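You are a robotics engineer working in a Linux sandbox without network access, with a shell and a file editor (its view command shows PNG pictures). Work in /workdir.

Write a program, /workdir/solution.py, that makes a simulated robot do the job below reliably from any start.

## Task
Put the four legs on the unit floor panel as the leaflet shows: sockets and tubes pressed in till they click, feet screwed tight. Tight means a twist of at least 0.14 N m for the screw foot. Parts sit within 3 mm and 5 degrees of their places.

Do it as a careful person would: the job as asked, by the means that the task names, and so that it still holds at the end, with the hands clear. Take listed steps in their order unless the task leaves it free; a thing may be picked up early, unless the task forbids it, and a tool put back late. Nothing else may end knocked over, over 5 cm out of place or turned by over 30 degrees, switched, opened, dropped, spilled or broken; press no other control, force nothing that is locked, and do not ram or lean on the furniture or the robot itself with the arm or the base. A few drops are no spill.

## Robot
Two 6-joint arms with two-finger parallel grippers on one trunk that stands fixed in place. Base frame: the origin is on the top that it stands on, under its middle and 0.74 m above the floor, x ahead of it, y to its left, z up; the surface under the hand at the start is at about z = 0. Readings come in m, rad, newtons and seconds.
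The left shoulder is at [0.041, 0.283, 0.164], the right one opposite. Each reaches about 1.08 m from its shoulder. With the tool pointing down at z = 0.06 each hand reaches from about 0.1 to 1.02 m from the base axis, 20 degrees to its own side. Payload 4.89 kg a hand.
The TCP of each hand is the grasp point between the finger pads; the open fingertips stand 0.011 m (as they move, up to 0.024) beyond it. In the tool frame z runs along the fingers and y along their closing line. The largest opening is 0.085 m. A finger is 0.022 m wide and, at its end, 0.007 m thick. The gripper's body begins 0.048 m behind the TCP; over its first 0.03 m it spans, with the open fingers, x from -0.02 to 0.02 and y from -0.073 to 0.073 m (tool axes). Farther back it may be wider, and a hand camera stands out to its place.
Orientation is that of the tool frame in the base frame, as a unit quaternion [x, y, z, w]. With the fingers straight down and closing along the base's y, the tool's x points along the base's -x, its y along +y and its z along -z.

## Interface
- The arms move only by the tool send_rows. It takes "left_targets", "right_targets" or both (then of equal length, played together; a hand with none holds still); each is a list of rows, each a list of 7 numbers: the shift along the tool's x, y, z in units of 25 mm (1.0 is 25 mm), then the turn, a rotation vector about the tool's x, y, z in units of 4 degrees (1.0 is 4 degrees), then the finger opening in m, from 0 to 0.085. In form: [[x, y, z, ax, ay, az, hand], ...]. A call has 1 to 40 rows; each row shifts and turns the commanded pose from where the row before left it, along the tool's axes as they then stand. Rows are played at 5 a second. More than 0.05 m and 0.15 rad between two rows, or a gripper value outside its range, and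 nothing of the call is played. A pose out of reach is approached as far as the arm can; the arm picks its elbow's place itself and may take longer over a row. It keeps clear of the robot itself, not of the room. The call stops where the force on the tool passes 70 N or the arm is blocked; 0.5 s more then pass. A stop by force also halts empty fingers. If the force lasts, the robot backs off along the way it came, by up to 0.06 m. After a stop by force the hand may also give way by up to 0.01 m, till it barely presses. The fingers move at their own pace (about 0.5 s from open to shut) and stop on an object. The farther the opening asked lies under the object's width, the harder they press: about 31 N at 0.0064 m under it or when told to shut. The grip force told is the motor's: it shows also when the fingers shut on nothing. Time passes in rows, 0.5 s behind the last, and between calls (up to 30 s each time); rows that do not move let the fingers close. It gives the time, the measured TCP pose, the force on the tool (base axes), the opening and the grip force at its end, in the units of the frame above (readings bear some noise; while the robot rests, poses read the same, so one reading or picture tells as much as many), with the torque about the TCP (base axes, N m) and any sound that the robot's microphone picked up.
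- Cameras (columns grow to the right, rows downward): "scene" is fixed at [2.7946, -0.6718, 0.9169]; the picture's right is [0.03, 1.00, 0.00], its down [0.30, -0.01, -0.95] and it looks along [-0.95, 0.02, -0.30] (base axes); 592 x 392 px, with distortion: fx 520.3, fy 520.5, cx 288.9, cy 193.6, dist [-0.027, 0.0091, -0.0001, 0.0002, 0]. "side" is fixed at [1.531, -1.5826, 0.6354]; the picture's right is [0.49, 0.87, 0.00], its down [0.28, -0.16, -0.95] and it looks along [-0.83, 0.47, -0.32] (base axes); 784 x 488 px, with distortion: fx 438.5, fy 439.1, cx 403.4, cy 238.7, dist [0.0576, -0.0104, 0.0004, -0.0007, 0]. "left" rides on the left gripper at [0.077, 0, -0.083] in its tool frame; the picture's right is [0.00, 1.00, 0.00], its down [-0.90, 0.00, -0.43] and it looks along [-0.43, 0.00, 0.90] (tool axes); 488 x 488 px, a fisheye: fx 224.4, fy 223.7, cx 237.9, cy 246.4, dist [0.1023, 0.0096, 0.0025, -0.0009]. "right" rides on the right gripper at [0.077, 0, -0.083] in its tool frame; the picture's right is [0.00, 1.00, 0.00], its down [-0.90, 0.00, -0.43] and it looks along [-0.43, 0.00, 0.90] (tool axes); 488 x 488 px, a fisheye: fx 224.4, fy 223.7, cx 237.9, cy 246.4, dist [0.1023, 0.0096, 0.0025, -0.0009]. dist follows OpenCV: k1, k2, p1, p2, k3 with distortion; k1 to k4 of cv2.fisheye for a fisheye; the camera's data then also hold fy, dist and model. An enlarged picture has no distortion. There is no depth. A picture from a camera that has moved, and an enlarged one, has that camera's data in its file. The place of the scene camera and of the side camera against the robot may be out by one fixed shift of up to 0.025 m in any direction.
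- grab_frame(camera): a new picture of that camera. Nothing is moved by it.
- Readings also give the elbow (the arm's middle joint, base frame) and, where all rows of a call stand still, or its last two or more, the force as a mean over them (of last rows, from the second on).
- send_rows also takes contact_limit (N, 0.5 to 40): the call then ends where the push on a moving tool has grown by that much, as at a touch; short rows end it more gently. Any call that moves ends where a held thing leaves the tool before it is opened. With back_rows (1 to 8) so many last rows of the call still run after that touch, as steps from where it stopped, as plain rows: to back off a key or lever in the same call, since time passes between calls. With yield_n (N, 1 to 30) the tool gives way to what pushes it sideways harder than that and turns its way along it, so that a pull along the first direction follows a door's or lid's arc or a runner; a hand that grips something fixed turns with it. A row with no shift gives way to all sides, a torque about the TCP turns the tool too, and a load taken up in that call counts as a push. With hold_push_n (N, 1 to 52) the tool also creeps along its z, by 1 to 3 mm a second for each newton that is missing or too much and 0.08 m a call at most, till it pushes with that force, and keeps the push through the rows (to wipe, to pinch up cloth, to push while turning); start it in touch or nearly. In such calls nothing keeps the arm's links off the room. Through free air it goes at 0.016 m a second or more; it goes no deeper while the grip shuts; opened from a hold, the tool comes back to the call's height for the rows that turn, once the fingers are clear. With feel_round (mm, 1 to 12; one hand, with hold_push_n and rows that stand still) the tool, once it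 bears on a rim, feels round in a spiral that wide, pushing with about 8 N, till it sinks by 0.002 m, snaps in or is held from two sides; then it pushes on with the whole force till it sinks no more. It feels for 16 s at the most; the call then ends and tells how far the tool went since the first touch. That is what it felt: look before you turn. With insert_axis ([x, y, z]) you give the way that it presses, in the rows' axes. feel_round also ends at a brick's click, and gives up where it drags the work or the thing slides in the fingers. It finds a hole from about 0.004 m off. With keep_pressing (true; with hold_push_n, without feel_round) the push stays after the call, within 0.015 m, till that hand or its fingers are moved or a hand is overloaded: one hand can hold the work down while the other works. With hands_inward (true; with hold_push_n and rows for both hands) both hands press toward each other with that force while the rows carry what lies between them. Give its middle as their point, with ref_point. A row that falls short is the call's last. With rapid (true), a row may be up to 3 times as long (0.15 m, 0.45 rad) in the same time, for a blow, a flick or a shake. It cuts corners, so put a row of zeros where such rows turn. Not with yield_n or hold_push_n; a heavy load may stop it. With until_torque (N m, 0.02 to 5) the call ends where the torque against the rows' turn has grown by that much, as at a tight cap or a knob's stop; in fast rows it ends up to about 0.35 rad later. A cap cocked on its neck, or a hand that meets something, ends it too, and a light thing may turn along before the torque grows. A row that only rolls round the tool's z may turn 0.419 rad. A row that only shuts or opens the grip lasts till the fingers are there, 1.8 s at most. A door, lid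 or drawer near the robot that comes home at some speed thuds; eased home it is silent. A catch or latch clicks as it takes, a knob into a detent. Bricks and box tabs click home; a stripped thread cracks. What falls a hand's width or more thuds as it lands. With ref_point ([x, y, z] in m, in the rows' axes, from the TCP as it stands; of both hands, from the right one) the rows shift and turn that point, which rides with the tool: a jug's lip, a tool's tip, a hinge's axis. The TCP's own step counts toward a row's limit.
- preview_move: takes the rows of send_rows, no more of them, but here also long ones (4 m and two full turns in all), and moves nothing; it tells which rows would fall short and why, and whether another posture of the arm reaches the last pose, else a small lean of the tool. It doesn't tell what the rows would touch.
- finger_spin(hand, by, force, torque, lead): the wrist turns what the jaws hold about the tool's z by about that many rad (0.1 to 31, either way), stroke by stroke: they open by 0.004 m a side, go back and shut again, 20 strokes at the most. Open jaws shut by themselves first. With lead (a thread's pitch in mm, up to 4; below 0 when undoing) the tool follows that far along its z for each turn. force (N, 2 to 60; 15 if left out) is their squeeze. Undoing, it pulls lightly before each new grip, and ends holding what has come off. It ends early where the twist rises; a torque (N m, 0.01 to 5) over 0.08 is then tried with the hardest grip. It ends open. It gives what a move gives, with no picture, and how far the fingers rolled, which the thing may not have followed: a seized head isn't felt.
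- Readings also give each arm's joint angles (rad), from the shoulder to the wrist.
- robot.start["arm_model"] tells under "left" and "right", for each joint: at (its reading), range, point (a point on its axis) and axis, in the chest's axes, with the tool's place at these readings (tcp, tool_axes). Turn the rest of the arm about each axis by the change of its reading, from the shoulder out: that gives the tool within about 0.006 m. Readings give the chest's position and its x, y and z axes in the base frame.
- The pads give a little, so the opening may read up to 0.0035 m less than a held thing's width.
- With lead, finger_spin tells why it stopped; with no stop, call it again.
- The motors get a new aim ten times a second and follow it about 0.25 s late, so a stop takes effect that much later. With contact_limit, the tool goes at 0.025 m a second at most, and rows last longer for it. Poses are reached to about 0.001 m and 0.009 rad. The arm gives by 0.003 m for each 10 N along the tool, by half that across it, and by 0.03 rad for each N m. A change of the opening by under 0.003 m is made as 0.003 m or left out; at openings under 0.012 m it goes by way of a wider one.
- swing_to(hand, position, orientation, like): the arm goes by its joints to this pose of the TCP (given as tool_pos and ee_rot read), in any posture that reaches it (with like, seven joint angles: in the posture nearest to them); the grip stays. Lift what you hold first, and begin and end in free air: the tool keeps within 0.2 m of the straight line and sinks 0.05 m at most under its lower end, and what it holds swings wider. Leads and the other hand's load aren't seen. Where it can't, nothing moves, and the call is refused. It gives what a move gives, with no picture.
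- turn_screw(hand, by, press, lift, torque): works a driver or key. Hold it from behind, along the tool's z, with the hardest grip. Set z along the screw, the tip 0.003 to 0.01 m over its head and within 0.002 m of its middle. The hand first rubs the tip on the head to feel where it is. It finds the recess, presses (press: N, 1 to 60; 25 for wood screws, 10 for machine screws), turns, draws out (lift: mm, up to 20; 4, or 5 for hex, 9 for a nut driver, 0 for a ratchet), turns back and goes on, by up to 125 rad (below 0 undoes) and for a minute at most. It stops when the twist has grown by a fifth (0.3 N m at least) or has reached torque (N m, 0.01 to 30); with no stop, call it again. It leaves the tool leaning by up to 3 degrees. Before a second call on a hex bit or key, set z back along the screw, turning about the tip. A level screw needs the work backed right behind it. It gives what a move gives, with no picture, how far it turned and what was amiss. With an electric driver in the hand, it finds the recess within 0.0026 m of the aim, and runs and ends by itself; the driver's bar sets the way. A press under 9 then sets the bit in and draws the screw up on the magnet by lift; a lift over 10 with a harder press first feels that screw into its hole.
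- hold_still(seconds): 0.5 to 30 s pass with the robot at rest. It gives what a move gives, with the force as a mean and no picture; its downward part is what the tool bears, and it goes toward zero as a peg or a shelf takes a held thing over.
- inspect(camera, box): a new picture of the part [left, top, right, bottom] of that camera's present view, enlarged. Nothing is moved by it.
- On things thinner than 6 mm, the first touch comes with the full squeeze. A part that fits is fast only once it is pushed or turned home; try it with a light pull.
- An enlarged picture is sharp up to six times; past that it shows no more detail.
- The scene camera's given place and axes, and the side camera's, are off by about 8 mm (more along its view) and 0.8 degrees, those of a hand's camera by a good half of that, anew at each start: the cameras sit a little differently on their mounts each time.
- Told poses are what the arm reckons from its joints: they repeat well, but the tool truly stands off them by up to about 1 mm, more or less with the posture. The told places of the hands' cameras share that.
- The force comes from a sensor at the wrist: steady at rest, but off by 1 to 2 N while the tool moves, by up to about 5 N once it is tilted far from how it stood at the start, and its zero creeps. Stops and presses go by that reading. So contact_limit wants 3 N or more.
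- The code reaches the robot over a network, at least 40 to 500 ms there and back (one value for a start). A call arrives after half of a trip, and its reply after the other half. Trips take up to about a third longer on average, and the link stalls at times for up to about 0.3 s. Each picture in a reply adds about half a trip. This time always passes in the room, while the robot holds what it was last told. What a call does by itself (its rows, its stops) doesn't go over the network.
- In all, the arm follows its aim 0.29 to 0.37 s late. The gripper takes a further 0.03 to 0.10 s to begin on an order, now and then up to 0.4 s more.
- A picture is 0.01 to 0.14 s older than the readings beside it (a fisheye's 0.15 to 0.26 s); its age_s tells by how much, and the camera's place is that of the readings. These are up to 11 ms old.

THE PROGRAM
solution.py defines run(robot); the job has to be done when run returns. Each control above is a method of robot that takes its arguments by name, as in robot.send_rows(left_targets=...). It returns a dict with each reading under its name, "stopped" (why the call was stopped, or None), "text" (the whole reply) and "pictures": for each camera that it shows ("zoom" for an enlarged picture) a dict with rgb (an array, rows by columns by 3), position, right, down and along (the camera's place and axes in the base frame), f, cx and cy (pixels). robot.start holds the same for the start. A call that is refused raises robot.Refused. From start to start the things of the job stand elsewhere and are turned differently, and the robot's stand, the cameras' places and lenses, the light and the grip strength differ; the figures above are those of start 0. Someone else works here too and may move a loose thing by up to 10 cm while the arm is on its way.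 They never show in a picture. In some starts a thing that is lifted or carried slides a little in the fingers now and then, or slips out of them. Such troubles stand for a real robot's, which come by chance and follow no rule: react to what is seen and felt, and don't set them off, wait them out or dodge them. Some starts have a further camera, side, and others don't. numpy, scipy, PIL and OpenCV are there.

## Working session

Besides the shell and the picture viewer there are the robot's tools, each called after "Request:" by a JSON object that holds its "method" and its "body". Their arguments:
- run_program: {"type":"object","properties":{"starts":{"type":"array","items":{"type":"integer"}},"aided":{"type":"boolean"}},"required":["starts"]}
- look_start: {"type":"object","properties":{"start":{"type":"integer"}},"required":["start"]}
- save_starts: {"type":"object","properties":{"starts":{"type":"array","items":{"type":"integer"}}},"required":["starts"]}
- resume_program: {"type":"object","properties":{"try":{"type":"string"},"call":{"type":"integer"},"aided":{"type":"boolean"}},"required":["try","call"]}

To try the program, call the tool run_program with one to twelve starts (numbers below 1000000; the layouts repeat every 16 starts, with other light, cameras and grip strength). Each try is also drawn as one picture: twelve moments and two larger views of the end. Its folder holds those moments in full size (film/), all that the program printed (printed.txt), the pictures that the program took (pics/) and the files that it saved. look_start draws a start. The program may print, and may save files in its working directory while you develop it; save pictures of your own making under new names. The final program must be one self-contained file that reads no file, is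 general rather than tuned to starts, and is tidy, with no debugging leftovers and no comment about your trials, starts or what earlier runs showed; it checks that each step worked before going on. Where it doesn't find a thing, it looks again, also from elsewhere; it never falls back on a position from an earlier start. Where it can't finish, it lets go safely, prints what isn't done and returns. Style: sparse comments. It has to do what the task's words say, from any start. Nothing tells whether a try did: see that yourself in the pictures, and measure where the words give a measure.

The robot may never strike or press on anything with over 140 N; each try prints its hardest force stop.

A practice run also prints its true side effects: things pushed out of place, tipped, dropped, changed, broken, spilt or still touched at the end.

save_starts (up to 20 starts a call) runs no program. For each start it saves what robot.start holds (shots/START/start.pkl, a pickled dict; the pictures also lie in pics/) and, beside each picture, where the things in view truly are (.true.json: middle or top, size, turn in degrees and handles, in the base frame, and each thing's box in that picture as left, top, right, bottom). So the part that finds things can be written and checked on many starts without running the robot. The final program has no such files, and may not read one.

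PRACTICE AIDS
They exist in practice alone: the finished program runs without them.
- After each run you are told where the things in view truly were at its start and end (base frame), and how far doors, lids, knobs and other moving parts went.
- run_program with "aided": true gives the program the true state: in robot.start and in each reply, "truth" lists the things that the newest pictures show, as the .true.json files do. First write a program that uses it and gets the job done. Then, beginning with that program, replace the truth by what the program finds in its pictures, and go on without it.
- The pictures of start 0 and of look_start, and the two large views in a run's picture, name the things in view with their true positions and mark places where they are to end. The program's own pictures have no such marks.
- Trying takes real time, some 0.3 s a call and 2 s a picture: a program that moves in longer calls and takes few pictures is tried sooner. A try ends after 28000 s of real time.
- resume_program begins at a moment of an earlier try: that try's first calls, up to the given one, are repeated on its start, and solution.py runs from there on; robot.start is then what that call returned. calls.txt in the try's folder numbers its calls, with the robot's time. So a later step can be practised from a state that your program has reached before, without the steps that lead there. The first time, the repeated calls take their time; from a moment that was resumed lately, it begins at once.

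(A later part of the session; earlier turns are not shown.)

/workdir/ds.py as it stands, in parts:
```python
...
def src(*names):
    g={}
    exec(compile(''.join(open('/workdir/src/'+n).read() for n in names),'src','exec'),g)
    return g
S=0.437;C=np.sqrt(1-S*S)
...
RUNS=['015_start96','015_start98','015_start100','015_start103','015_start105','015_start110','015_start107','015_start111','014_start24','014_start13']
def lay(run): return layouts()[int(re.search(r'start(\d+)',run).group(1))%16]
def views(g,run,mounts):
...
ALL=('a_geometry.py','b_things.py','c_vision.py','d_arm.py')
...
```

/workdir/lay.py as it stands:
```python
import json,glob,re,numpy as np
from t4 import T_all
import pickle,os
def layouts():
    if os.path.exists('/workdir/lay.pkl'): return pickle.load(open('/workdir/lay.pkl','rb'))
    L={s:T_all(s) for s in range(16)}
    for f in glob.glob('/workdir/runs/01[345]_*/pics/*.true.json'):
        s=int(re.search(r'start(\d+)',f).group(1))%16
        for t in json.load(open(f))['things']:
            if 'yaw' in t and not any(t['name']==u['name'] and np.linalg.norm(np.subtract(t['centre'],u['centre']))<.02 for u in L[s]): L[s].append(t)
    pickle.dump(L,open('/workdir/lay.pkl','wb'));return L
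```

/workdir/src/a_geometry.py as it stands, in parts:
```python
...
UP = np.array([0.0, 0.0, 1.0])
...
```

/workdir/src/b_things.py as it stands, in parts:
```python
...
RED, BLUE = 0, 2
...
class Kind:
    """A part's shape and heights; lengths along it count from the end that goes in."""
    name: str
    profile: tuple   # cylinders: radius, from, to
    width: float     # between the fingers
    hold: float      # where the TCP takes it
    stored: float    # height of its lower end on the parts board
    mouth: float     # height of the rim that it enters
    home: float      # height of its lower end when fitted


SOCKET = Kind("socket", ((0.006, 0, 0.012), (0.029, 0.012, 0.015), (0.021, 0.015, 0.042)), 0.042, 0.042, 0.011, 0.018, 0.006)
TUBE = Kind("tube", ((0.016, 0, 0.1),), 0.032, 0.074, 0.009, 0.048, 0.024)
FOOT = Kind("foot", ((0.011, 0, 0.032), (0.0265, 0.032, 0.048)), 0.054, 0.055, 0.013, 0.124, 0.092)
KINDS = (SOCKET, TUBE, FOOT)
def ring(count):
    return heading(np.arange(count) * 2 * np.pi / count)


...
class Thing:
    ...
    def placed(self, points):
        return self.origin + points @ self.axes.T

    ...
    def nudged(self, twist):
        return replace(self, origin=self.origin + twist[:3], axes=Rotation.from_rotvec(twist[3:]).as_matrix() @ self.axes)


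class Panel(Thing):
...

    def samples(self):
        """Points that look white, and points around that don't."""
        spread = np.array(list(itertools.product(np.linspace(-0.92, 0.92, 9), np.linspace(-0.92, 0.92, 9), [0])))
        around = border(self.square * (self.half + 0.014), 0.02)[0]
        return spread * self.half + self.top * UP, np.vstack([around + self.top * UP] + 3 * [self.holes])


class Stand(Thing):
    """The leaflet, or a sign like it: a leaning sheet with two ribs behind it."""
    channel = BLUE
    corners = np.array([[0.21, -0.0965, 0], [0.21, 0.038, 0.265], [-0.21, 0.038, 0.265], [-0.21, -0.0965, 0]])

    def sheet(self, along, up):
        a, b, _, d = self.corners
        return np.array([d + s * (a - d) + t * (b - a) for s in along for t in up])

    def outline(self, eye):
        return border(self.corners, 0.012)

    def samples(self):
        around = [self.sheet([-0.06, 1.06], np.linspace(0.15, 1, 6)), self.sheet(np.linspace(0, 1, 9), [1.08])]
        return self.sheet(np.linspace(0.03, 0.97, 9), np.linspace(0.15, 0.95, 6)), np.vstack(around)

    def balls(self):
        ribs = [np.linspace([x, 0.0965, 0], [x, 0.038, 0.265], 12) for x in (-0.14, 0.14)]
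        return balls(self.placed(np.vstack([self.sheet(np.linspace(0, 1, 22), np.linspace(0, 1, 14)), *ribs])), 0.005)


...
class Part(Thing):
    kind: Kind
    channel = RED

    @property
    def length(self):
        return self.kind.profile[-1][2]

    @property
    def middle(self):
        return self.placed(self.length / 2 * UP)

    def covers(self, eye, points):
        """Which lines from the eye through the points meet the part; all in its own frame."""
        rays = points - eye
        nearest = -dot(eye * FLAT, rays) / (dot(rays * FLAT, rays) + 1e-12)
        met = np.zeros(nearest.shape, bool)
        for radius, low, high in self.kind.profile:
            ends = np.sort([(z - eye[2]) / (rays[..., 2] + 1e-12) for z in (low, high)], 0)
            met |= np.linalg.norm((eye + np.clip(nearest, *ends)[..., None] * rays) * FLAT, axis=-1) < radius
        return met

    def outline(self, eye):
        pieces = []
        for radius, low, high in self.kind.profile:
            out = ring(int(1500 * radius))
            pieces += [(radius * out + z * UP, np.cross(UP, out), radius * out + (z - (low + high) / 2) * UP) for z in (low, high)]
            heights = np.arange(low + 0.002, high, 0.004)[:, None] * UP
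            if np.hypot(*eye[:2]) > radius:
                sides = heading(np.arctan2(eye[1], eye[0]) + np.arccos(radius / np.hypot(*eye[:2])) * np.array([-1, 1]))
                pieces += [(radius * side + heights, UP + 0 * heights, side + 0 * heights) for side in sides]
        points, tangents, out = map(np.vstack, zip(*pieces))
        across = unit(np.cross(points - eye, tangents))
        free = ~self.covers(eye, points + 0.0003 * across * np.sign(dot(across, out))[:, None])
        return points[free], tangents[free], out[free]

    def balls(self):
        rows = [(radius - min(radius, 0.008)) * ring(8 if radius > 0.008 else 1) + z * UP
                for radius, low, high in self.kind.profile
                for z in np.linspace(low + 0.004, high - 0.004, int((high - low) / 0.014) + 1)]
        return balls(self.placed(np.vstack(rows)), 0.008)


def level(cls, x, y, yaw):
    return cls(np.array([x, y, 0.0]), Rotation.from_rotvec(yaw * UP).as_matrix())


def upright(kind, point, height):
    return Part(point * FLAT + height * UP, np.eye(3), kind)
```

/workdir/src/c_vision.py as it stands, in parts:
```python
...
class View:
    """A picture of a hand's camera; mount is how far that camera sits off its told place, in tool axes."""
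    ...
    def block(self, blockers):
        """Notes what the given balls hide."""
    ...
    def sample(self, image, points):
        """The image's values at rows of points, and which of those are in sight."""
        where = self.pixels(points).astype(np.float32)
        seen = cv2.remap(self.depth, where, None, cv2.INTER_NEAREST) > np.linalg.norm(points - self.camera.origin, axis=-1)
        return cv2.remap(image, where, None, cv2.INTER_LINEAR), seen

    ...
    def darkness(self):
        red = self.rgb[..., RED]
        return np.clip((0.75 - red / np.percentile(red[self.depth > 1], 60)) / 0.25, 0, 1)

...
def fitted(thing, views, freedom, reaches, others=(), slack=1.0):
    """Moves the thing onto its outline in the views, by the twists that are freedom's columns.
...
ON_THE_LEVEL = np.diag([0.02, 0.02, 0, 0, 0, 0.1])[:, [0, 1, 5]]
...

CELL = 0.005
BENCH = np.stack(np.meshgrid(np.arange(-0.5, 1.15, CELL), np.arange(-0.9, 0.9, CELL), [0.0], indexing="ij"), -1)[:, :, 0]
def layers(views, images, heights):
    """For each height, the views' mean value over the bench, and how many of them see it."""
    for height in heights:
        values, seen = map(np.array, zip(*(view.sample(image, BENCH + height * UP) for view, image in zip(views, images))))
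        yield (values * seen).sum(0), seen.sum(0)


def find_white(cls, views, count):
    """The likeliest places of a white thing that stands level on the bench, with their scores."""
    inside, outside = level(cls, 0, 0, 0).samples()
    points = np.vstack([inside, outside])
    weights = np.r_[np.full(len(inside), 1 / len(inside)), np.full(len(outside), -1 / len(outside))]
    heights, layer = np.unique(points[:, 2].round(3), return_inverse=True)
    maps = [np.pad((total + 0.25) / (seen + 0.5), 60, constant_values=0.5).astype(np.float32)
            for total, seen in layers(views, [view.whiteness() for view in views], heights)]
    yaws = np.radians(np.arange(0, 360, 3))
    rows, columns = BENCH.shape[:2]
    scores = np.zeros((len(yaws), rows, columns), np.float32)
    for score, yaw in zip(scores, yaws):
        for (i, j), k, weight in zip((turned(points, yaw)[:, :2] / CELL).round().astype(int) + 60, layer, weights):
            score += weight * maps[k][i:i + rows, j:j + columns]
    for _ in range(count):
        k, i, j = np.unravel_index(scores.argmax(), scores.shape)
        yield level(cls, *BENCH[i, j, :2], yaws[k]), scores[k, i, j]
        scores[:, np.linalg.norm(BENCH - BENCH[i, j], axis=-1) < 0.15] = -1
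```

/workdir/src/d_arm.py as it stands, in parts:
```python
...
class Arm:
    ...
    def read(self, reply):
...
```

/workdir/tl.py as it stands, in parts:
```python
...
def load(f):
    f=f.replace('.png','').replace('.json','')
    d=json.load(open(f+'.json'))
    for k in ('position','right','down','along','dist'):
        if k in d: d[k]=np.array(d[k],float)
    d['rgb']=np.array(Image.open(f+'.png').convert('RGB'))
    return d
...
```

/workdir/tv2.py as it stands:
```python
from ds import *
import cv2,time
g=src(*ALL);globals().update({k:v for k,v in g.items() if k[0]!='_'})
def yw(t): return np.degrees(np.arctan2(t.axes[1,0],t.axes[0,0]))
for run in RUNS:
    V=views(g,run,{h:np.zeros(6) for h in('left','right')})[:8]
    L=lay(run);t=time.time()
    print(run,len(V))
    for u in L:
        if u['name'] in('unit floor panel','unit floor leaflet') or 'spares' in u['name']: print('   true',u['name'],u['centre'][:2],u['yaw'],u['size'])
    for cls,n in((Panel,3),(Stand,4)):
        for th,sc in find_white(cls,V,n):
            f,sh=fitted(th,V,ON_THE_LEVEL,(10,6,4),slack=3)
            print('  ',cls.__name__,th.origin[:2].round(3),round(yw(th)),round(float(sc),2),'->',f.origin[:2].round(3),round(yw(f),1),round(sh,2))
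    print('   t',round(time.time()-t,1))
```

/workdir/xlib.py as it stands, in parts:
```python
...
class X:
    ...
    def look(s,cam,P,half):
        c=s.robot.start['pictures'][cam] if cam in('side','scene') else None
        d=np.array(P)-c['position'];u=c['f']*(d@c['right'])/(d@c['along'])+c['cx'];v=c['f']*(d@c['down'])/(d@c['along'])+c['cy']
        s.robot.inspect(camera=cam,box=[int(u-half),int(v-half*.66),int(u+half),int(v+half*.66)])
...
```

View /workdir/v/m1.jpg

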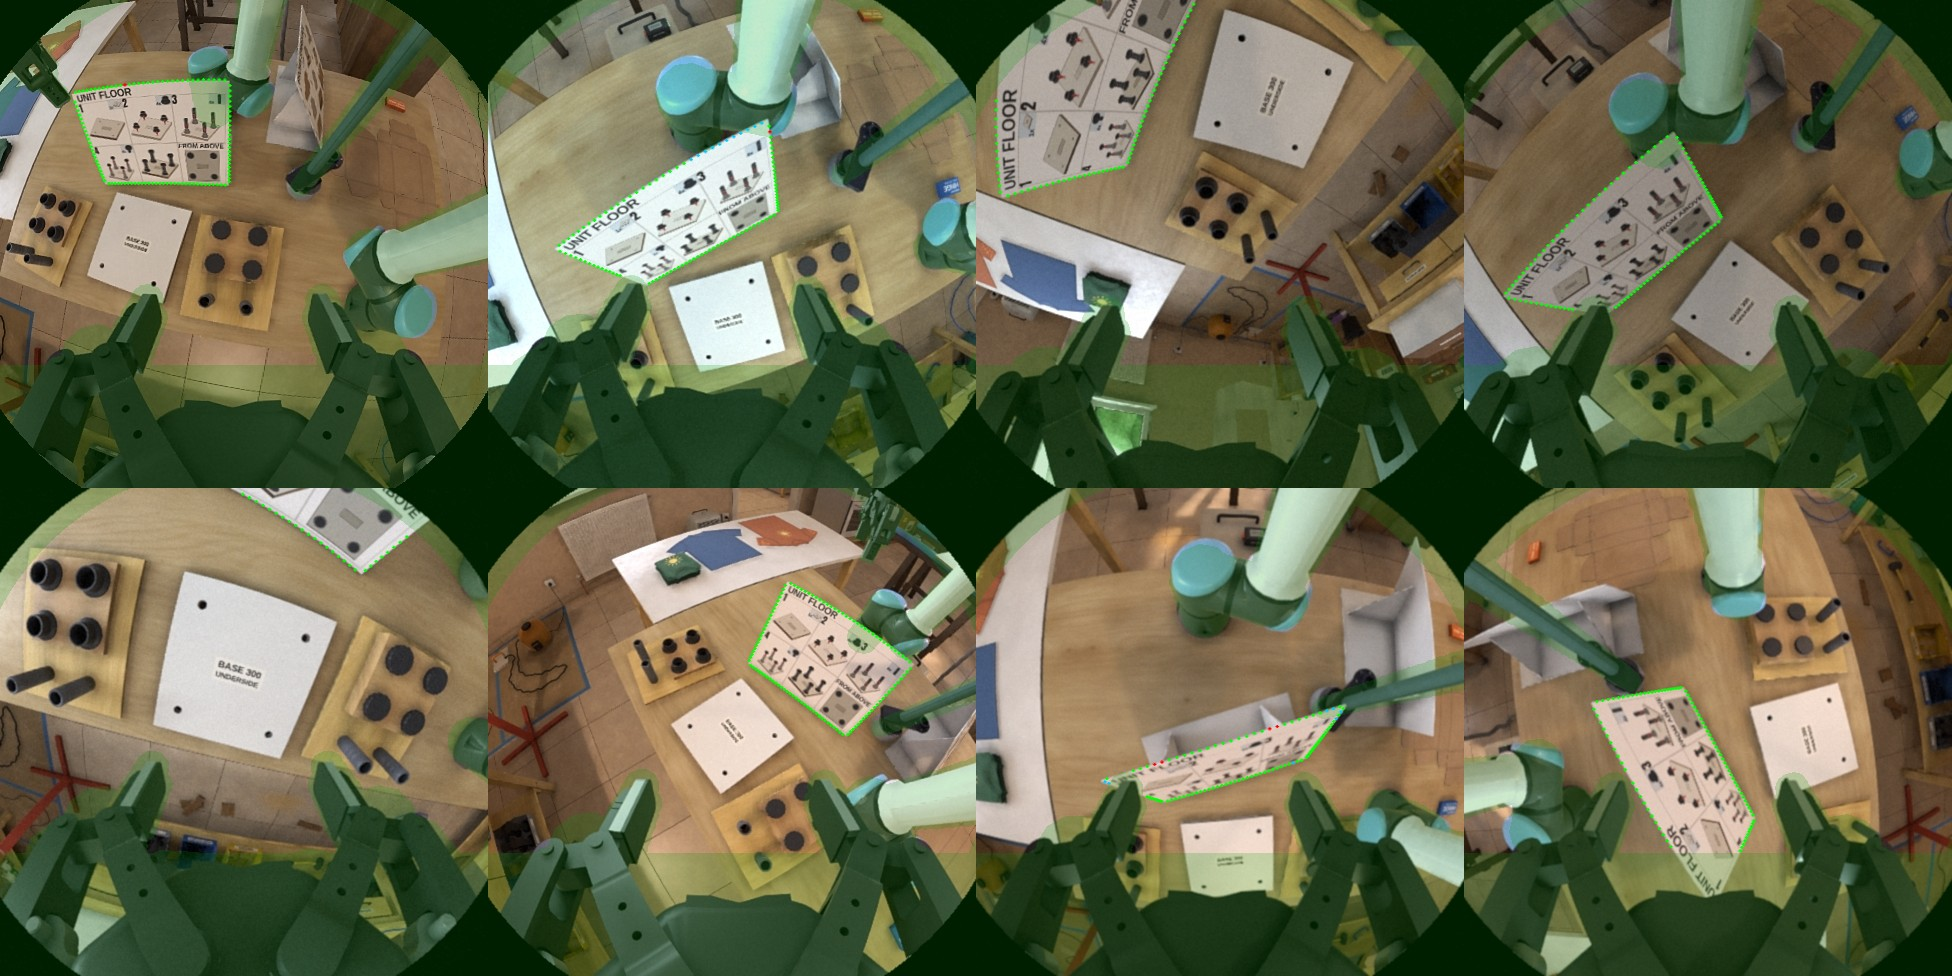

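```bash
cd /workdir && python3 - <<'EOF'
s=open('src/b_things.py').read()
s=s.replace("[[0.21, -0.0965, 0], [0.21, 0.038, 0.265], [-0.21, 0.038, 0.265], [-0.21, -0.0965, 0]]","[[0.211, -0.096, 0.004], [0.211, 0.056, 0.265], [-0.211, 0.056, 0.265], [-0.211, -0.096, 0.004]]")
s=s.replace("[x, 0.0965, 0], [x, 0.038, 0.265]","[x, 0.096, 0], [x, 0.056, 0.265]")
open('src/b_things.py','w').write(s)
s=open('src/c_vision.py').read()
s=s.replace("np.pad((total + 0.25) / (seen + 0.5), 60, constant_values=0.5)","np.pad(((total + 0.25) / (seen + 0.5)) ** 2, 60, constant_values=0.25)")
open('src/c_vision.py','w').write(s)
EOF
sed -i "s/((Panel,3),(Stand,4))/((Panel,2),(Stand,5))/" tv2.py; python3 tv2.py
```

```text
015_start96 8
   true unit floor panel [0.522, -0.13] 129.0 [0.264, 0.282, 0.018]
   true unit floor leaflet [0.298, -0.334] 142.0 [0.42, 0.193, 0.265]
   Panel [ 0.52  -0.135] 129 0.77 -> [ 0.519 -0.134] 129.3 0.73
   Panel [-0.14 -0.24] 132 0.37 -> [-0.14  -0.248] 136.3 0.29
   Stand [ 0.31 -0.34] 138 0.79 -> [ 0.3   -0.338] 141.8 0.82
   Stand [ 0.785 -0.735] 54 0.45 -> [ 0.765 -0.701] 72.0 0.25
   Stand [ 0.57 -0.74] 45 0.44 -> [ 0.593 -0.738] 44.7 0.42
   Stand [ 0.16  -0.325] 72 0.43 -> [ 0.157 -0.325] 71.8 0.2
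   Stand [-0.11 -0.23] -150 0.43 -> [-0.1   -0.222] -149.1 0.37
   t 3.3
015_start98 8
   true unit floor panel [0.502, -0.163] 147.0 [0.264, 0.282, 0.018]
   true unit floor leaflet [0.332, -0.453] 133.0 [0.42, 0.193, 0.265]
   Panel [ 0.5  -0.17] 147 0.76 -> [ 0.503 -0.17 ] 147.2 0.69
   Panel [ 0.25  -0.415] 39 0.36 -> [ 0.253 -0.424] 42.5 0.46
   Stand [ 0.33 -0.45] 135 0.72 -> [ 0.331 -0.46 ] 134.2 0.77
   Stand [ 0.705 -0.72 ] 48 0.44 -> [ 0.677 -0.688] 43.9 0.43
   Stand [ 0.17 -0.4 ] 33 0.4 -> [ 0.157 -0.4  ] 30.2 0.39
   Stand [ 0.57  -0.795] 15 0.4 -> [ 0.563 -0.779] 24.8 0.36
   Stand [ 0.865 -0.68 ] 90 0.39 -> [ 0.834 -0.59 ] 90.2 0.24
   t 3.2
015_start100 8
   true unit floor panel [0.55, -0.032] 133.0 [0.264, 0.282, 0.018]
   true unit floor leaflet [0.297, -0.318] 120.0 [0.42, 0.193, 0.265]
   Panel [ 0.55  -0.035] -48 0.77 -> [ 0.551 -0.036] -47.2 0.72
   Panel [ 0.225 -0.27 ] -60 0.37 -> [ 0.218 -0.275] -59.6 0.44
   Stand [ 0.295 -0.33 ] 120 0.83 -> [ 0.294 -0.321] 120.8 0.91
   Stand [ 0.705 -0.745] -39 0.48 -> [ 0.727 -0.728] -28.9 0.15
   Stand [ 0.885 -0.67 ] 84 0.43 -> [ 0.871 -0.612] 89.7 0.26
   Stand [ 0.15 -0.29] 66 0.4 -> [ 0.144 -0.294] 64.0 0.29
   Stand [ 0.34 -0.48] 84 0.4 -> [ 0.345 -0.479] 87.5 0.25
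   t 3.4
015_start103 8
   true unit floor panel [0.559, -0.057] 139.0 [0.264, 0.282, 0.018]
   true unit floor leaflet [0.289, -0.32] 126.0 [0.42, 0.193, 0.265]
   Panel [ 0.555 -0.06 ] 138 0.84 -> [ 0.555 -0.059] 138.8 1.0
   Panel [ 0.215 -0.275] 39 0.37 -> [ 0.215 -0.281] 35.4 0.42
   Stand [ 0.295 -0.315] 126 0.82 -> [ 0.287 -0.322] 125.7 0.99
   Stand [ 0.67  -0.725] -45 0.46 -> [ 0.643 -0.702] -36.7 0.13
   Stand [ 0.22 -0.45] 153 0.43 -> [ 0.224 -0.455] 148.6 0.36
   Stand [ 0.84 -0.73] 48 0.4 -> [ 0.855 -0.748] 45.3 0.29
   Stand [ 0.135 -0.3  ] 69 0.4 -> [ 0.131 -0.309] 65.4 0.31
   t 3.3
015_start105 8
   true unit floor panel [0.521, 0.14] 140.0 [0.264, 0.282, 0.018]
   true unit floor leaflet [0.29, -0.118] 152.0 [0.42, 0.193, 0.265]
   Panel [0.52  0.135] 141 0.85 -> [0.52  0.138] 139.8 1.0
   Panel [ 0.915 -0.445] -48 0.42 -> [ 0.918 -0.447] -45.2 0.42
   Stand [ 0.295 -0.125] 153 0.81 -> [ 0.288 -0.117] 152.2 0.96
   Stand [-0.22  0.01] -135 0.55 -> [-0.219  0.009] -135.2 0.78
   Stand [ 0.735 -0.705] 45 0.55 -> [ 0.715 -0.708] 46.2 0.31
   Stand [ 0.725 -0.555] -132 0.49 -> [ 0.748 -0.586] -135.2 0.42
   Stand [ 0.95  -0.705] 45 0.44 -> [ 0.982 -0.718] 39.5 0.22
   t 3.4
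015_start110 8
   true unit floor panel [0.55, -0.099] 126.0 [0.264, 0.282, 0.018]
   true unit floor leaflet [0.286, -0.357] 121.0 [0.42, 0.193, 0.265]
   Panel [ 0.55  -0.105] 126 0.77 -> [ 0.549 -0.103] 125.7 0.93
   Panel [ 0.225 -0.31 ] -156 0.37 -> [ 0.221 -0.313] -150.7 0.45
   Stand [ 0.295 -0.35 ] 120 0.82 -> [ 0.287 -0.36 ] 120.8 0.98
   Stand [ 0.765 -0.725] 54 0.49 -> [ 0.741 -0.683] 67.6 0.25
   Stand [ 0.215 -0.48 ] 144 0.45 -> [ 0.224 -0.48 ] 137.5 0.36
   Stand [ 0.145 -0.32 ] 66 0.44 -> [ 0.143 -0.317] 62.3 0.24
   Stand [ 0.61  -0.815] 147 0.43 -> [ 0.606 -0.834] 152.4 0.19
   t 3.3
015_start107 8
   true unit floor panel [0.759, -0.231] 81.0 [0.264, 0.282, 0.018]
   true unit floor leaflet [0.402, -0.28] 100.0 [0.42, 0.193, 0.265]
   Panel [ 0.76 -0.23] -99 0.77 -> [ 0.759 -0.228] -99.2 0.94
   Panel [ 0.375 -0.36 ] 9 0.39 -> [ 0.375 -0.356] 10.0 0.28
   Stand [ 0.395 -0.285] 99 0.62 -> [ 0.4  -0.28] 99.9 0.74
   Stand [0.145 0.175] -177 0.55 -> [0.146 0.168] 179.8 0.87
   Stand [ 0.275 -0.78 ] -33 0.44 -> [ 0.245 -0.748] -5.1 0.44
   Stand [ 0.475 -0.83 ] 21 0.38 -> [ 0.446 -0.748] 0.2 0.44
   Stand [ 0.685 -0.275] 129 0.36 -> [ 0.699 -0.297] 128.7 0.23
   t 3.6
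015_start111 8
   true unit floor panel [0.532, 0.145] 140.0 [0.264, 0.282, 0.018]
   true unit floor leaflet [0.351, -0.135] 153.0 [0.42, 0.193, 0.265]
   Panel [0.53  0.145] 138 0.76 -> [0.532 0.149] 139.8 0.95
   Panel [ 0.275 -0.125] 63 0.4 -> [ 0.279 -0.121] 62.2 0.39
   Stand [ 0.35 -0.13] 153 0.66 -> [ 0.352 -0.13 ] 152.4 0.75
   Stand [ 0.67 -0.73] -42 0.49 -> [ 0.678 -0.708] -33.9 0.25
   Stand [ 0.81  -0.785] 12 0.42 -> [ 0.782 -0.73 ] 0.6 0.2
   Stand [ 0.685 -0.56 ] -123 0.42 -> [ 0.672 -0.562] -112.7 0.25
   Stand [-0.225  0.01 ] -135 0.42 -> [-0.222  0.012] -135.6 0.74
   t 3.4
014_start24 8
   true unit floor panel [0.543, -0.056] 134.0 [0.264, 0.282, 0.018]
   true unit floor leaflet [0.254, -0.283] 140.0 [0.42, 0.193, 0.265]
   Panel [ 0.545 -0.055] 135 0.79 -> [ 0.544 -0.055] 133.9 0.97
   Panel [-0.16 -0.19] 135 0.35 -> [-0.155 -0.173] 138.7 0.23
   Stand [ 0.255 -0.285] 141 0.68 -> [ 0.255 -0.282] 140.4 0.9
   Stand [ 0.685 -0.705] -102 0.52 -> [ 0.684 -0.697] -99.8 0.19
   Stand [ 0.835 -0.675] -72 0.44 -> [ 0.829 -0.672] -68.9 0.13
   Stand [ 0.785 -0.82 ] 12 0.42 -> [ 0.759 -0.772] 11.0 0.18
   Stand [ 0.105 -0.275] 75 0.38 -> [ 0.105 -0.276] 74.6 0.21
   t 3.6
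014_start13 8
   true unit floor panel [0.513, 0.179] 134.0 [0.264, 0.282, 0.018]
   true unit floor leaflet [0.302, -0.075] 140.0 [0.42, 0.193, 0.265]
   Panel [0.51  0.185] 135 0.73 -> [0.51  0.184] 134.0 0.83
   Panel [ 0.35  -0.145] -39 0.32 -> [ 0.339 -0.151] -40.4 0.39
   Stand [ 0.3   -0.075] 138 0.62 -> [ 0.305 -0.07 ] 139.4 0.82
   Stand [ 0.71 -0.68] 45 0.49 -> [ 0.672 -0.696] 55.1 0.27
   Stand [ 0.695 -0.53 ] 126 0.43 -> [ 0.712 -0.554] 131.3 0.28
   Stand [ 0.935 -0.465] 150 0.41 -> [ 0.918 -0.456] 149.0 0.15
   Stand [ 0.75 -0.38] -162 0.41 -> [ 0.753 -0.396] -158.0 0.21
   t 3.4
```

```bash
cd /workdir && python3 - <<'EOF'
s=open('src/b_things.py').read()
s=s.replace("""    stored: float    # height of its lower end on the parts board
""","""    stored: float    # height of its lower end on the parts board
    sunk: float      # how much of it the board hides
""")
s=s.replace("0.042, 0.042, 0.011, 0.018","0.042, 0.042, 0.011, 0.012, 0.018").replace("0.074, 0.009, 0.048","0.074, 0.009, 0, 0.048").replace("0.055, 0.013, 0.124","0.055, 0.013, 0.032, 0.124")
s=s.replace("""    kind: Kind
    channel = RED
""","""    kind: Kind
    sunk: float = 0.0
    channel = RED

    @property
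    def profile(self):
        return [cylinder for cylinder in self.kind.profile if cylinder[2] > self.sunk]
""")
s=s.replace("for radius, low, high in self.kind.profile:\n            ends","for radius, low, high in self.profile:\n            ends").replace("pieces = []\n        for radius, low, high in self.kind.profile:","pieces = []\n        for radius, low, high in self.profile:")
s=s.replace("np.eye(3), kind)","np.eye(3), kind, kind.sunk)")
open('src/b_things.py','w').write(s)
s=open('src/c_vision.py').read()
s+='''

def dark_spots(views):
    """Middles of small dark things, the plainest first."""
    heights = np.arange(0.01, 0.14, 0.01)
    dark = np.array([(total / (seen + 0.2)) ** 2 for total, seen in layers(views, [view.darkness() for view in views], heights)])
    spots = ndimage.gaussian_filter(dark, (0.8, 1.5, 1.5)) - ndimage.gaussian_filter(dark, (0.8, 9, 9))
    plan = spots.max(0)
    cells = np.argwhere((plan == ndimage.maximum_filter(plan, 9)) & (plan > 0.2))
    return [BENCH[i, j] + heights[spots[:, i, j].argmax()] * UP for i, j in sorted(cells, key=lambda c: -plan[tuple(c)])]
'''
open('src/c_vision.py','w').write(s)
EOF
cat > tv6.py <<'EOF'
from ds import *
import pickle,time
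g=src(*ALL);globals().update({k:v for k,v in g.items() if k[0]!='_'})
np.set_printoptions(suppress=True,precision=3,linewidth=200)
M=pickle.load(open('mounts.pkl','rb'))
XY=np.diag([0.01,0.01,0,0,0,0])[:,:2]
for run in RUNS[:1]+RUNS[4:5]+RUNS[6:8]:
    V=views(g,run,M.get(run,{h:np.zeros(6) for h in('left','right')}));L=[u for u in lay(run) if u['name'] in('leg socket','leg tube','screw foot')]
    for v in V:
        for u in lay(run):
            if 'leaflet' in u['name']: v.block(level(Stand,*u['centre'][:2],np.radians(u['yaw'])).balls()+[0,0,0,0.01])
    t=time.time();S=dark_spots(V);print(run,len(S),len(L),time.time()-t)
    for k,p in enumerate(S[:40]):
        u=min(L,key=lambda u:np.linalg.norm(p[:2]-u['centre'][:2]))
        r=[fitted(upright(kd,p,kd.stored),V,XY,(6,4,3),slack=1.0 if run in M else 2) for kd in KINDS]
        b=max(r,key=lambda x:x[1]);d=(b[0].origin[:2]-u['centre'][:2])*1000
        if b[1]>0.3 or np.abs(d).max()<20: print(' ',k,p,[round(float(x[1]),2) for x in r],b[0].kind.name,(u['name'],d.round(1)) if np.abs(d).max()<20 else '-')
    print(time.time()-t)
EOF
python3 tv6.py
```

```text
015_start96 115 12 2.0327937602996826
  0 [ 0.295 -0.015  0.06 ] [0.24, 0.14, 0.8] foot ('screw foot', array([0.1, 0.5]))
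  1 [0.365 0.05  0.06 ] [0.25, 0.16, 0.8] foot ('screw foot', array([-0.5,  0.5]))
  2 [0.225 0.055 0.06 ] [0.27, 0.15, 0.86] foot ('screw foot', array([-0.7, -0.1]))
  3 [0.29 0.12 0.06] [0.22, 0.15, 0.87] foot ('screw foot', array([-0.3,  0.2]))
  4 [ 0.835 -0.275  0.01 ] [0.24, 0.87, 0.27] tube ('leg tube', array([ 2.1, -1.7]))
  5 [ 0.66  -0.365  0.05 ] [0.27, 0.23, 0.42] foot ('leg socket', array([-10.7,  11.7]))
  6 [ 0.755 -0.335  0.01 ] [0.91, 0.28, 0.22] socket ('leg socket', array([ 0.7, -1.5]))
  7 [0.355 0.195 0.08 ] [0.2, 0.79, 0.22] tube ('leg tube', array([0.5, 0.8]))
  8 [ 0.74  -0.485  0.01 ] [0.89, 0.24, 0.18] socket ('leg socket', array([ 0.5, -2. ]))
  9 [ 0.72 -0.45  0.05] [0.89, 0.24, 0.46] socket ('leg socket', array([ 0.5, -2. ]))
  10 [0.425 0.125 0.01 ] [0.2, 0.78, 0.22] tube ('leg tube', array([0.2, 0.4]))
  11 [ 0.89  -0.355  0.08 ] [0.24, 0.76, 0.29] tube ('leg tube', array([ 3. , -1.3]))
  12 [ 0.825 -0.425  0.01 ] [0.9, 0.28, 0.22] socket ('leg socket', array([ 1.6, -1.2]))
  16 [0.025 0.02  0.06 ] [0.22, 0.2, 0.34] foot -
  17 [ 0.135 -0.405  0.09 ] [0.0, 0.3, 0.2] tube -
  18 [ 0.07  -0.285  0.09 ] [0.15, 0.21, 0.5] foot -
  19 [ 0.035 -0.355  0.01 ] [0.47, 0.37, 0.37] socket -
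  20 [-0.205 -0.715  0.13 ] [0.2, 0.21, 0.3] foot -
  21 [-0.145 -0.125  0.03 ] [0.35, 0.23, 0.23] socket -
  22 [-0.14  0.35  0.01] [0.53, 0.28, 0.41] socket -
  23 [ 0.87 -0.9   0.01] [0.45, 0.39, 0.42] socket -
  24 [-0.19 -0.66  0.01] [0.33, 0.28, 0.28] socket -
  25 [-0.105  0.36   0.01 ] [0.58, 0.18, 0.56] socket -
  27 [ 1.035 -0.9    0.01 ] [0.43, 0.21, 0.45] foot -
  28 [ 0.965 -0.82   0.01 ] [0.34, 0.35, 0.14] tube -
  29 [-0.265 -0.59   0.01 ] [0.19, 0.26, 0.39] foot -
  30 [-0.5   -0.685  0.01 ] [0.62, 0.71, 0.5] tube -
  32 [-0.305 -0.815  0.01 ] [0.29, 0.31, 0.3] tube -
  35 [-0.41 -0.6   0.01] [0.61, 0.74, 0.43] tube -
  37 [ 0.845 -0.85   0.05 ] [0.47, 0.38, 0.36] socket -
  38 [ 0.86 -0.74  0.1 ] [0.19, 0.09, 0.36] foot -
  39 [-0.08  0.4   0.09] [0.3, 0.36, 0.13] tube -
6.8637871742248535
015_start105 131 12 1.9187211990356445
  0 [0.29  0.275 0.06 ] [0.22, 0.17, 0.78] foot ('screw foot', array([-1.5,  0.1]))
  1 [0.29 0.42 0.05] [0.28, 0.2, 0.87] foot ('screw foot', array([-0.6, -0.7]))
  2 [0.355 0.345 0.04 ] [0.29, 0.18, 0.8] foot ('screw foot', array([-0.8, -0.4]))
  3 [ 0.68  -0.115  0.01 ] [0.9, 0.25, 0.16] socket ('leg socket', array([ 0. , -0.7]))
  4 [ 0.755 -0.055  0.01 ] [0.9, 0.25, 0.18] socket ('leg socket', array([ 0.1, -0.5]))
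  5 [ 0.74  -0.185  0.04 ] [0.88, 0.29, 0.48] socket ('leg socket', array([-1.4, -0.9]))
  6 [0.83 0.01 0.01] [0.18, 0.77, 0.23] tube ('leg tube', array([-0.9, -1. ]))
  7 [ 0.825 -0.135  0.01 ] [0.91, 0.26, 0.19] socket ('leg socket', array([-1.4, -0.7]))
  8 [0.365 0.48  0.08 ] [0.17, 0.78, 0.13] tube ('leg tube', array([-0.6, -0.2]))
  9 [0.43  0.405 0.01 ] [0.12, 0.76, 0.23] tube ('leg tube', array([-0.8,  0.1]))
  10 [ 0.89  -0.065  0.08 ] [0.26, 0.71, 0.26] tube ('leg tube', array([-2.2, -0.3]))
  11 [0.225 0.35  0.06 ] [0.28, 0.19, 0.83] foot ('screw foot', array([-1. , -1.3]))
  13 [-0.13  0.63  0.01] [0.44, 0.23, 0.23] socket -
  16 [ 0.06 -0.35  0.02] [0.24, 0.33, 0.28] tube -
  18 [ 0.105 -0.385  0.13 ] [0.43, 0.2, 0.42] socket -
  20 [0.025 0.365 0.01 ] [0.4, 0.42, 0.31] tube -
  21 [0.02  0.025 0.06 ] [0.18, 0.24, 0.45] foot -
  22 [-0.105 -0.435  0.13 ] [0.0, 0.33, 0.0] tube -
  23 [-0.185 -0.49   0.01 ] [0.43, 0.57, 0.68] foot -
  24 [-0.16 -0.47  0.05] [0.38, 0.62, 0.6] tube -
  25 [-0.365 -0.545  0.04 ] [0.39, 0.29, 0.37] socket -
  26 [-0.5   -0.665  0.03 ] [0.32, 0.24, 0.26] socket -
  27 [ 1.075 -0.655  0.01 ] [0.58, 0.21, 0.46] socket -
  30 [-0.5   -0.865  0.03 ] [0.38, 0.15, 0.5] foot -
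  32 [-0.275 -0.635  0.04 ] [0.35, 0.8, 0.33] tube -
  33 [-0.3   -0.655  0.01 ] [0.31, 0.87, 0.1] tube -
  34 [-0.245 -0.61   0.07 ] [0.36, 0.4, 0.4] foot -
  39 [-0.44 -0.62  0.13] [0.26, 0.19, 0.32] foot -
6.599017381668091
015_start107 122 12 0.7512228488922119
  0 [0.71  0.035 0.05 ] [0.62, 0.3, 0.89] foot ('screw foot', array([2.8, 6.5]))
  1 [0.715 0.135 0.05 ] [0.55, 0.27, 0.91] foot ('screw foot', array([2.9, 8.6]))
  2 [0.805 0.03  0.05 ] [0.68, 0.39, 0.94] foot ('screw foot', array([4.1, 7.1]))
  3 [0.81 0.13 0.05] [0.61, 0.28, 0.92] foot ('screw foot', array([4. , 8.1]))
  4 [ 0.71 -0.53  0.01] [0.74, 0.51, 0.46] socket ('leg socket', array([3.4, 1.9]))
  6 [ 0.715 -0.635  0.01 ] [0.75, 0.43, 0.23] socket ('leg socket', array([1.9, 1.1]))
  7 [ 0.81  -0.535  0.01 ] [0.75, 0.37, 0.32] socket ('leg socket', array([2.8, 0.6]))
  8 [0.665 0.545 0.01 ] [0.68, 0.42, 0.6] socket -
  9 [0.91  0.125 0.02 ] [0.47, 0.95, 0.34] tube ('leg tube', array([4.2, 7.7]))
  10 [ 0.03 -0.02  0.07] [0.18, 0.23, 0.49] foot -
  11 [0.755 0.06  0.12 ] [0.61, 0.18, 0.08] socket -
  12 [0.03  0.245 0.01 ] [0.65, 0.45, 0.48] socket -
  13 [ 0.81  -0.635  0.01 ] [0.71, 0.41, 0.24] socket ('leg socket', array([3.4, 0.2]))
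  15 [0.905 0.025 0.01 ] [0.42, 0.92, 0.32] tube ('leg tube', array([4.2, 6.6]))
  16 [-0.1    0.005  0.1  ] [0.32, 0.45, 0.47] foot -
  17 [-0.5   -0.335  0.09 ] [0.33, 0.52, 0.33] tube -
  18 [ 0.05  -0.365  0.11 ] [0.3, 0.3, 0.32] foot -
  20 [ 0.91  -0.625  0.09 ] [0.41, 0.68, 0.41] tube ('leg tube', array([ 9.7, -1.7]))
  21 [ 0.1  -0.38  0.01] [0.59, 0.52, 0.6] foot -
  22 [-0.5   0.01  0.07] [0.14, 0.35, 0.22] tube -
  25 [ 0.905 -0.525  0.09 ] [0.43, 0.76, 0.32] tube ('leg tube', array([-0.3, -0.5]))
  26 [-0.29   0.335  0.01 ] [0.37, 0.37, 0.48] foot -
  27 [-0.145 -0.03   0.04 ] [0.88, 0.5, 0.97] foot -
  28 [-0.045 -0.01   0.01 ] [0.76, 0.6, 0.56] socket -
  33 [0.91  0.895 0.13 ] [0.36, 0.14, 0.37] foot -
  34 [ 0.865 -0.52   0.13 ] [0.22, 0.68, 0.39] tube ('leg tube', array([-7.1, -0.2]))
  36 [-0.19 -0.08  0.13] [0.32, 0.21, 0.13] socket -
  37 [-0.5   0.67  0.13] [0.28, 0.35, 0.29] tube -
  38 [ 0.43 -0.85  0.13] [0.33, 0.19, 0.19] socket -
2.4565842151641846
015_start111 117 12 0.7510709762573242
  0 [0.29 0.29 0.06] [0.55, 0.36, 0.88] foot ('screw foot', array([1.6, 3.8]))
  1 [ 0.65 -0.08  0.04] [0.91, 0.46, 0.61] socket ('leg socket', array([-1.3,  5.2]))
  2 [0.355 0.355 0.06 ] [0.57, 0.42, 0.87] foot ('screw foot', array([1.8, 2.8]))
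  3 [0.285 0.43  0.06 ] [0.57, 0.41, 0.85] foot ('screw foot', array([2.2, 3.2]))
  4 [ 0.71 -0.01  0.04] [0.92, 0.54, 0.68] socket ('leg socket', array([-1.2,  5.8]))
  5 [ 0.725 -0.145  0.04 ] [0.9, 0.47, 0.58] socket ('leg socket', array([-1.8,  3.2]))
  6 [ 0.79 -0.08  0.04] [0.88, 0.48, 0.69] socket ('leg socket', array([-1.2,  3. ]))
  7 [-0.1   0.    0.09] [0.13, 0.36, 0.16] tube -
  8 [0.78 0.06 0.03] [0.44, 0.84, 0.45] tube ('leg tube', array([-2.4,  4.9]))
  9 [0.295 0.33  0.13 ] [0.51, 0.3, 0.87] foot ('screw foot', array([0.3, 7.7]))
  10 [0.225 0.325 0.09 ] [0.27, 0.24, 0.9] foot ('screw foot', array([-4.5, 14.5]))
  11 [0.04  0.365 0.01 ] [0.45, 0.46, 0.37] tube -
  12 [ 0.855 -0.005  0.07 ] [0.45, 0.79, 0.45] tube ('leg tube', array([-3.5,  4.1]))
  13 [0.01 0.06 0.03] [0.73, 0.24, 0.7] socket -
  14 [0.06  0.015 0.11 ] [0.09, 0.35, 0.08] tube -
  15 [0.135 0.47  0.13 ] [0.14, 0.32, 0.14] tube -
  16 [ 0.015 -0.365  0.02 ] [0.97, 0.66, 0.67] socket -
  17 [-0.075 -0.555  0.01 ] [0.37, 0.33, 0.31] socket -
  18 [ 0.02 -0.03  0.07] [0.21, 0.22, 0.33] foot -
  19 [0.35  0.495 0.08 ] [0.36, 0.89, 0.35] tube ('leg tube', array([0.9, 3.1]))
  20 [-0.06  -0.515  0.01 ] [0.5, 0.44, 0.39] socket -
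  21 [ 0.965 -0.54   0.01 ] [0.5, 0.41, 0.31] socket -
  22 [0.42 0.43 0.11] [0.31, 0.86, 0.44] tube ('leg tube', array([0.6, 4.8]))
  24 [ 0.865 -0.625  0.01 ] [0.7, 0.4, 0.44] socket -
  25 [0.13  0.425 0.01 ] [0.47, 0.31, 0.1] socket -
  26 [ 0.27 -0.03  0.01] [0.66, 0.54, 0.42] socket -
  27 [ 0.125 -0.385  0.06 ] [0.5, 0.37, 0.4] socket -
  28 [-0.13   0.635  0.01 ] [0.6, 0.2, 0.39] socket -
  29 [-0.07   0.645  0.08 ] [0.13, 0.37, 0.29] tube -
  30 [-0.035 -0.9    0.03 ] [0.44, 0.92, 0.41] tube -
  32 [-0.125 -0.63   0.08 ] [0.41, 0.38, 0.38] socket -
  33 [-0.1    0.895  0.12 ] [0.0, 0.0, 0.41] foot -
  35 [-0.34  -0.795  0.13 ] [0.41, 0.53, 0.65] foot -
  37 [-0.22  -0.445  0.01 ] [0.37, 0.21, 0.28] socket -
  38 [-0.265 -0.74   0.1  ] [0.31, 0.47, 0.33] tube -
2.4187145233154297
```

```bash
cd /workdir && python3 - <<'EOF'
s=open('src/c_vision.py').read()
s=s[:s.index("CELL = 0.005")]
s+='''CELL = np.array([0.005, 0.005, 0.01])
BENCH = np.stack(np.meshgrid(np.arange(-0.4, 1.15, CELL[0]), np.arange(-0.9, 0.9, CELL[1]), [0.0], indexing="ij"), -1)[:, :, 0]


class Hull:
    """How far the views agree that the room over the bench is white, or dark."""

    def __init__(self, views, look):
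        self.images, self.layers = [(view, look(view)) for view in views], {}

    def shifted(self, i, j, k):
        if k not in self.layers:
            values, seen = map(np.array, zip(*(view.sample(image, BENCH + k * CELL[2] * UP) for view, image in self.images)))
            agreed = ((values * seen).sum(0) + 0.25) / (seen.sum(0) + 0.5)
            self.layers[k] = np.pad(agreed.astype(np.float32) ** 2, 60, constant_values=0.25)
        return self.layers[k][60 + i:i - 60, 60 + j:j - 60]

    def search(self, shapes, apart, count):
        """Moves the best of the shapes, which stand at the origin, to each of the likeliest places."""
        best, which = np.full(BENCH.shape[:2], -1.0), np.zeros(BENCH.shape[:2], int)
        for n, shape in enumerate(shapes):
            inside, outside = ((shape.placed(points) / CELL).round().astype(int) for points in shape.samples())
            inside, outside = (sum(self.shifted(*cell) for cell in cells) / len(cells) for cells in (inside, outside))
            which[inside - outside > best] = n
            best = np.maximum(best, inside - outside)
        for _ in range(count):
            cell = np.unravel_index(best.argmax(), best.shape)
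            yield shapes[which[cell]].nudged(np.r_[BENCH[cell], 0, 0, 0]), best[cell]
            best[np.linalg.norm(BENCH - BENCH[cell], axis=-1) < apart] = -1
'''
open('src/c_vision.py','w').write(s)
s=open('src/b_things.py').read()
s=s.replace('''    def balls(self):
        rows =''','''    def samples(self):
        """Points that look dark, and points around that don't."""
        hoops = [(radius, z) for radius, low, high in self.profile for z in np.linspace(low, high, int((high - low) / 0.025) + 3)[1:-1]]
        widest = max(radius for radius, _ in hoops)
        ends = [(0.5 * radius, z) for radius, z in ((hoops[0][0], self.sunk - 0.012), (hoops[-1][0], self.length + 0.012))]
        return (np.vstack([(radius - 0.004) * ring(8) + z * UP for radius, z in hoops]),
                np.vstack([radius * ring(8) + z * UP for radius, z in ends + [((r + widest) / 2 + 0.009, z) for r, z in hoops]]))

    def balls(self):
        rows =''')
open('src/b_things.py','w').write(s)
EOF
cat > tv6.py <<'EOF'
from ds import *
import pickle,time
g=src(*ALL);globals().update({k:v for k,v in g.items() if k[0]!='_'})
np.set_printoptions(suppress=True,precision=3,linewidth=200)
M=pickle.load(open('mounts.pkl','rb'))
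XY=np.diag([0.01,0.01,0,0,0,0])[:,:2]
for run in RUNS:
    V=views(g,run,M.get(run,{h:np.zeros(6) for h in('left','right')}));L=[u for u in lay(run) if u['name'] in('leg socket','leg tube','screw foot')]
    t=time.time();H=Hull(V[:8],View.whiteness);out=[]
    for th,sc in H.search([level(Stand,0,0,a) for a in np.radians(np.arange(0,360,3))],0.1,14):
        f,sh=fitted(th,V[:8],ON_THE_LEVEL,(10,6,4),slack=3)
        out.append((round(float(sh),2),f.origin[:2]))
        if sh>0.6:
            for v in V: v.block(f.balls()+[0,0,0,0.01])
    print(run,len(V),sorted(out,key=lambda o:-o[0])[:3],round(time.time()-t,1))
    H=Hull(V,View.darkness)
    for kd in KINDS:
        out=[]
        for th,sc in H.search([upright(kd,np.zeros(3),kd.stored)],0.03,14):
            f,sh=fitted(th,V,XY,(6,4,3),slack=1.0 if run in M else 2)
            u=min(L,key=lambda u:np.linalg.norm(f.origin[:2]-u['centre'][:2]))
            ok=np.linalg.norm(f.origin[:2]-u['centre'][:2])<0.015
            out.append((sc*sh,'%s%.2f/%.2f'%('*' if ok and kd.name in u['name'] else '~' if ok else ' ',sc,sh)))
        print('  ',kd.name.ljust(6),' '.join(o[1] for o in sorted(out)[::-1][:8]))
    print('  ',round(time.time()-t,1))
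EOF
python3 tv6.py
```

```text
015_start96 22 [(0.98, array([ 0.299, -0.334])), (0.32, array([ 0.577, -0.787])), (0.32, array([-0.135, -0.252]))] 3.2
   socket *0.46/0.91 *0.46/0.90 *0.45/0.91 *0.46/0.89 *0.42/0.89 *0.38/0.91  0.31/0.57 ~0.42/0.31
   tube   *0.56/0.87 *0.52/0.79 *0.49/0.78 *0.48/0.76  0.48/0.24 ~0.39/0.28  0.44/0.23 ~0.47/0.20
   foot   *0.45/0.87 *0.43/0.86 *0.43/0.80 *0.39/0.80  0.35/0.45  0.31/0.46  0.28/0.50  0.27/0.47
   6.9
015_start98 22 [(0.94, array([ 0.332, -0.452])), (0.4, array([ 0.844, -0.768])), (0.37, array([ 0.609, -0.739]))] 3.0
   socket *0.45/0.86 *0.45/0.84 *0.45/0.82 *0.42/0.89 *0.39/0.88 *0.38/0.85  0.42/0.55  0.31/0.45
   tube   *0.59/0.80 *0.57/0.77 *0.51/0.85 *0.56/0.77 ~0.42/0.30 ~0.40/0.29 ~0.41/0.28  0.43/0.23
   foot   *0.44/0.94 *0.42/0.92 *0.41/0.86 *0.40/0.86  0.31/0.46  0.35/0.39  0.30/0.38  0.24/0.40
   6.5
015_start100 22 [(1.0, array([ 0.296, -0.318])), (0.49, array([ 0.664, -0.878])), (0.37, array([ 0.912, -0.685]))] 2.9
   socket *0.46/0.85 *0.44/0.85 *0.43/0.86 *0.44/0.78 *0.41/0.85 *0.38/0.86 ~0.42/0.32 ~0.42/0.31
   tube   *0.55/0.79 *0.51/0.70 *0.49/0.71 *0.37/0.84 ~0.40/0.31 ~0.37/0.27 ~0.38/0.26  0.39/0.23
   foot   *0.44/0.94 *0.43/0.94 *0.42/0.87 *0.41/0.84  0.27/0.48  0.31/0.39  0.27/0.44  0.36/0.30
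   6.2
015_start103 22 [(0.99, array([ 0.289, -0.32 ])), (0.54, array([ 0.665, -0.875])), (0.34, array([ 0.34 , -0.385]))] 3.0
   socket *0.45/0.84 *0.43/0.82 *0.43/0.81 *0.44/0.77 *0.39/0.82 *0.34/0.85  0.30/0.45  0.30/0.41
   tube   *0.56/0.82 *0.55/0.77 *0.45/0.85 *0.52/0.74  0.39/0.68  0.34/0.39 ~0.42/0.27 ~0.41/0.24
   foot   *0.43/0.89 *0.42/0.90 *0.40/0.89 *0.40/0.85  0.27/0.50  0.29/0.41  0.26/0.44  0.32/0.34
   6.5
015_start105 22 [(0.97, array([ 0.29 , -0.118])), (0.77, array([-0.222,  0.009])), (0.52, array([ 0.289, -0.769]))] 4.4
   socket *0.44/0.90 *0.44/0.90 *0.44/0.90 *0.41/0.88 *0.38/0.91 *0.34/0.88  0.34/0.57  0.33/0.46
   tube   *0.55/0.78 *0.53/0.77 *0.50/0.76 *0.52/0.71 ~0.40/0.29 ~0.39/0.27 ~0.41/0.25 ~0.39/0.25
   foot   *0.49/0.87 *0.45/0.82 *0.44/0.78 *0.42/0.80  0.34/0.46  0.29/0.49  0.33/0.39  0.28/0.40
   7.7
015_start110 22 [(0.99, array([ 0.288, -0.358])), (0.31, array([ 0.877, -0.607])), (0.3, array([ 0.597, -0.821]))] 2.8
   socket *0.44/0.90 *0.44/0.88 *0.42/0.88 *0.43/0.88 *0.40/0.89 *0.41/0.83  0.40/0.53 ~0.43/0.29
   tube   *0.60/0.82 *0.50/0.79 *0.46/0.83 *0.48/0.71 ~0.42/0.26  0.43/0.26  0.37/0.28 ~0.45/0.22
   foot   *0.44/0.89 *0.41/0.91 *0.44/0.82 *0.39/0.79  0.31/0.54  0.32/0.52  0.29/0.43  0.30/0.40
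   6.1
015_start107 8 [(0.88, array([0.146, 0.168])), (0.74, array([ 0.4 , -0.28])), (0.49, array([ 0.189, -0.743]))] 2.4
   socket  0.38/0.87  0.42/0.67  0.42/0.64 *0.35/0.75 *0.34/0.75  0.40/0.64  0.41/0.62 *0.34/0.74
   tube   *0.46/0.95 *0.38/0.92 *0.31/0.74 *0.32/0.68  0.31/0.58 ~0.37/0.39  0.31/0.42 ~0.41/0.30
   foot   *0.50/0.94 *0.51/0.92 *0.49/0.91 *0.49/0.89  0.27/0.76  0.30/0.57  0.22/0.70  0.25/0.60
   3.6
015_start111 8 [(0.75, array([ 0.352, -0.13 ])), (0.74, array([-0.222,  0.012])), (0.28, array([ 0.71 , -0.625]))] 2.3
   socket *0.43/0.92 *0.43/0.90 *0.43/0.88 *0.41/0.91  0.29/0.89  0.32/0.64  0.28/0.64  0.31/0.57
   tube   *0.47/0.84 *0.41/0.88 *0.43/0.79 *0.31/0.86  0.48/0.41 ~0.38/0.48 ~0.34/0.54 ~0.38/0.48
   foot    0.40/0.90 *0.28/0.88  0.38/0.63 *0.27/0.85  0.35/0.63  0.34/0.55  0.28/0.60  0.32/0.48
   3.6
014_start24 8 [(0.9, array([ 0.255, -0.282])), (0.56, array([ 0.675, -0.87 ])), (0.52, array([ 0.75 , -0.796]))] 1.7
   socket *0.48/0.96 *0.46/0.97 *0.45/0.97 *0.46/0.95 *0.27/0.97 ~0.32/0.62 ~0.33/0.59 ~0.32/0.54
   tube   *0.50/0.85 *0.45/0.90 *0.46/0.86 *0.42/0.84  0.35/0.81  0.30/0.81 ~0.30/0.50 ~0.30/0.47
   foot   *0.27/0.91 *0.25/0.92 *0.24/0.90 *0.22/0.89  0.27/0.67  0.24/0.55  0.21/0.61  0.20/0.63
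   2.9
014_start13 8 [(0.82, array([ 0.305, -0.07 ])), (0.46, array([ 0.867, -0.387])), (0.41, array([-0.117,  0.07 ]))] 1.7
   socket *0.43/0.87 *0.41/0.87 *0.41/0.87 *0.40/0.87  0.25/0.77  0.31/0.53  0.32/0.52  0.27/0.50
   tube   *0.43/0.83  0.33/0.92 *0.40/0.77 *0.38/0.76 *0.40/0.71  0.30/0.67 ~0.43/0.45  0.48/0.38
   foot    0.34/0.63  0.35/0.51  0.35/0.50  0.26/0.62  0.31/0.43  0.23/0.59  0.24/0.57  0.36/0.35
   3.0
```

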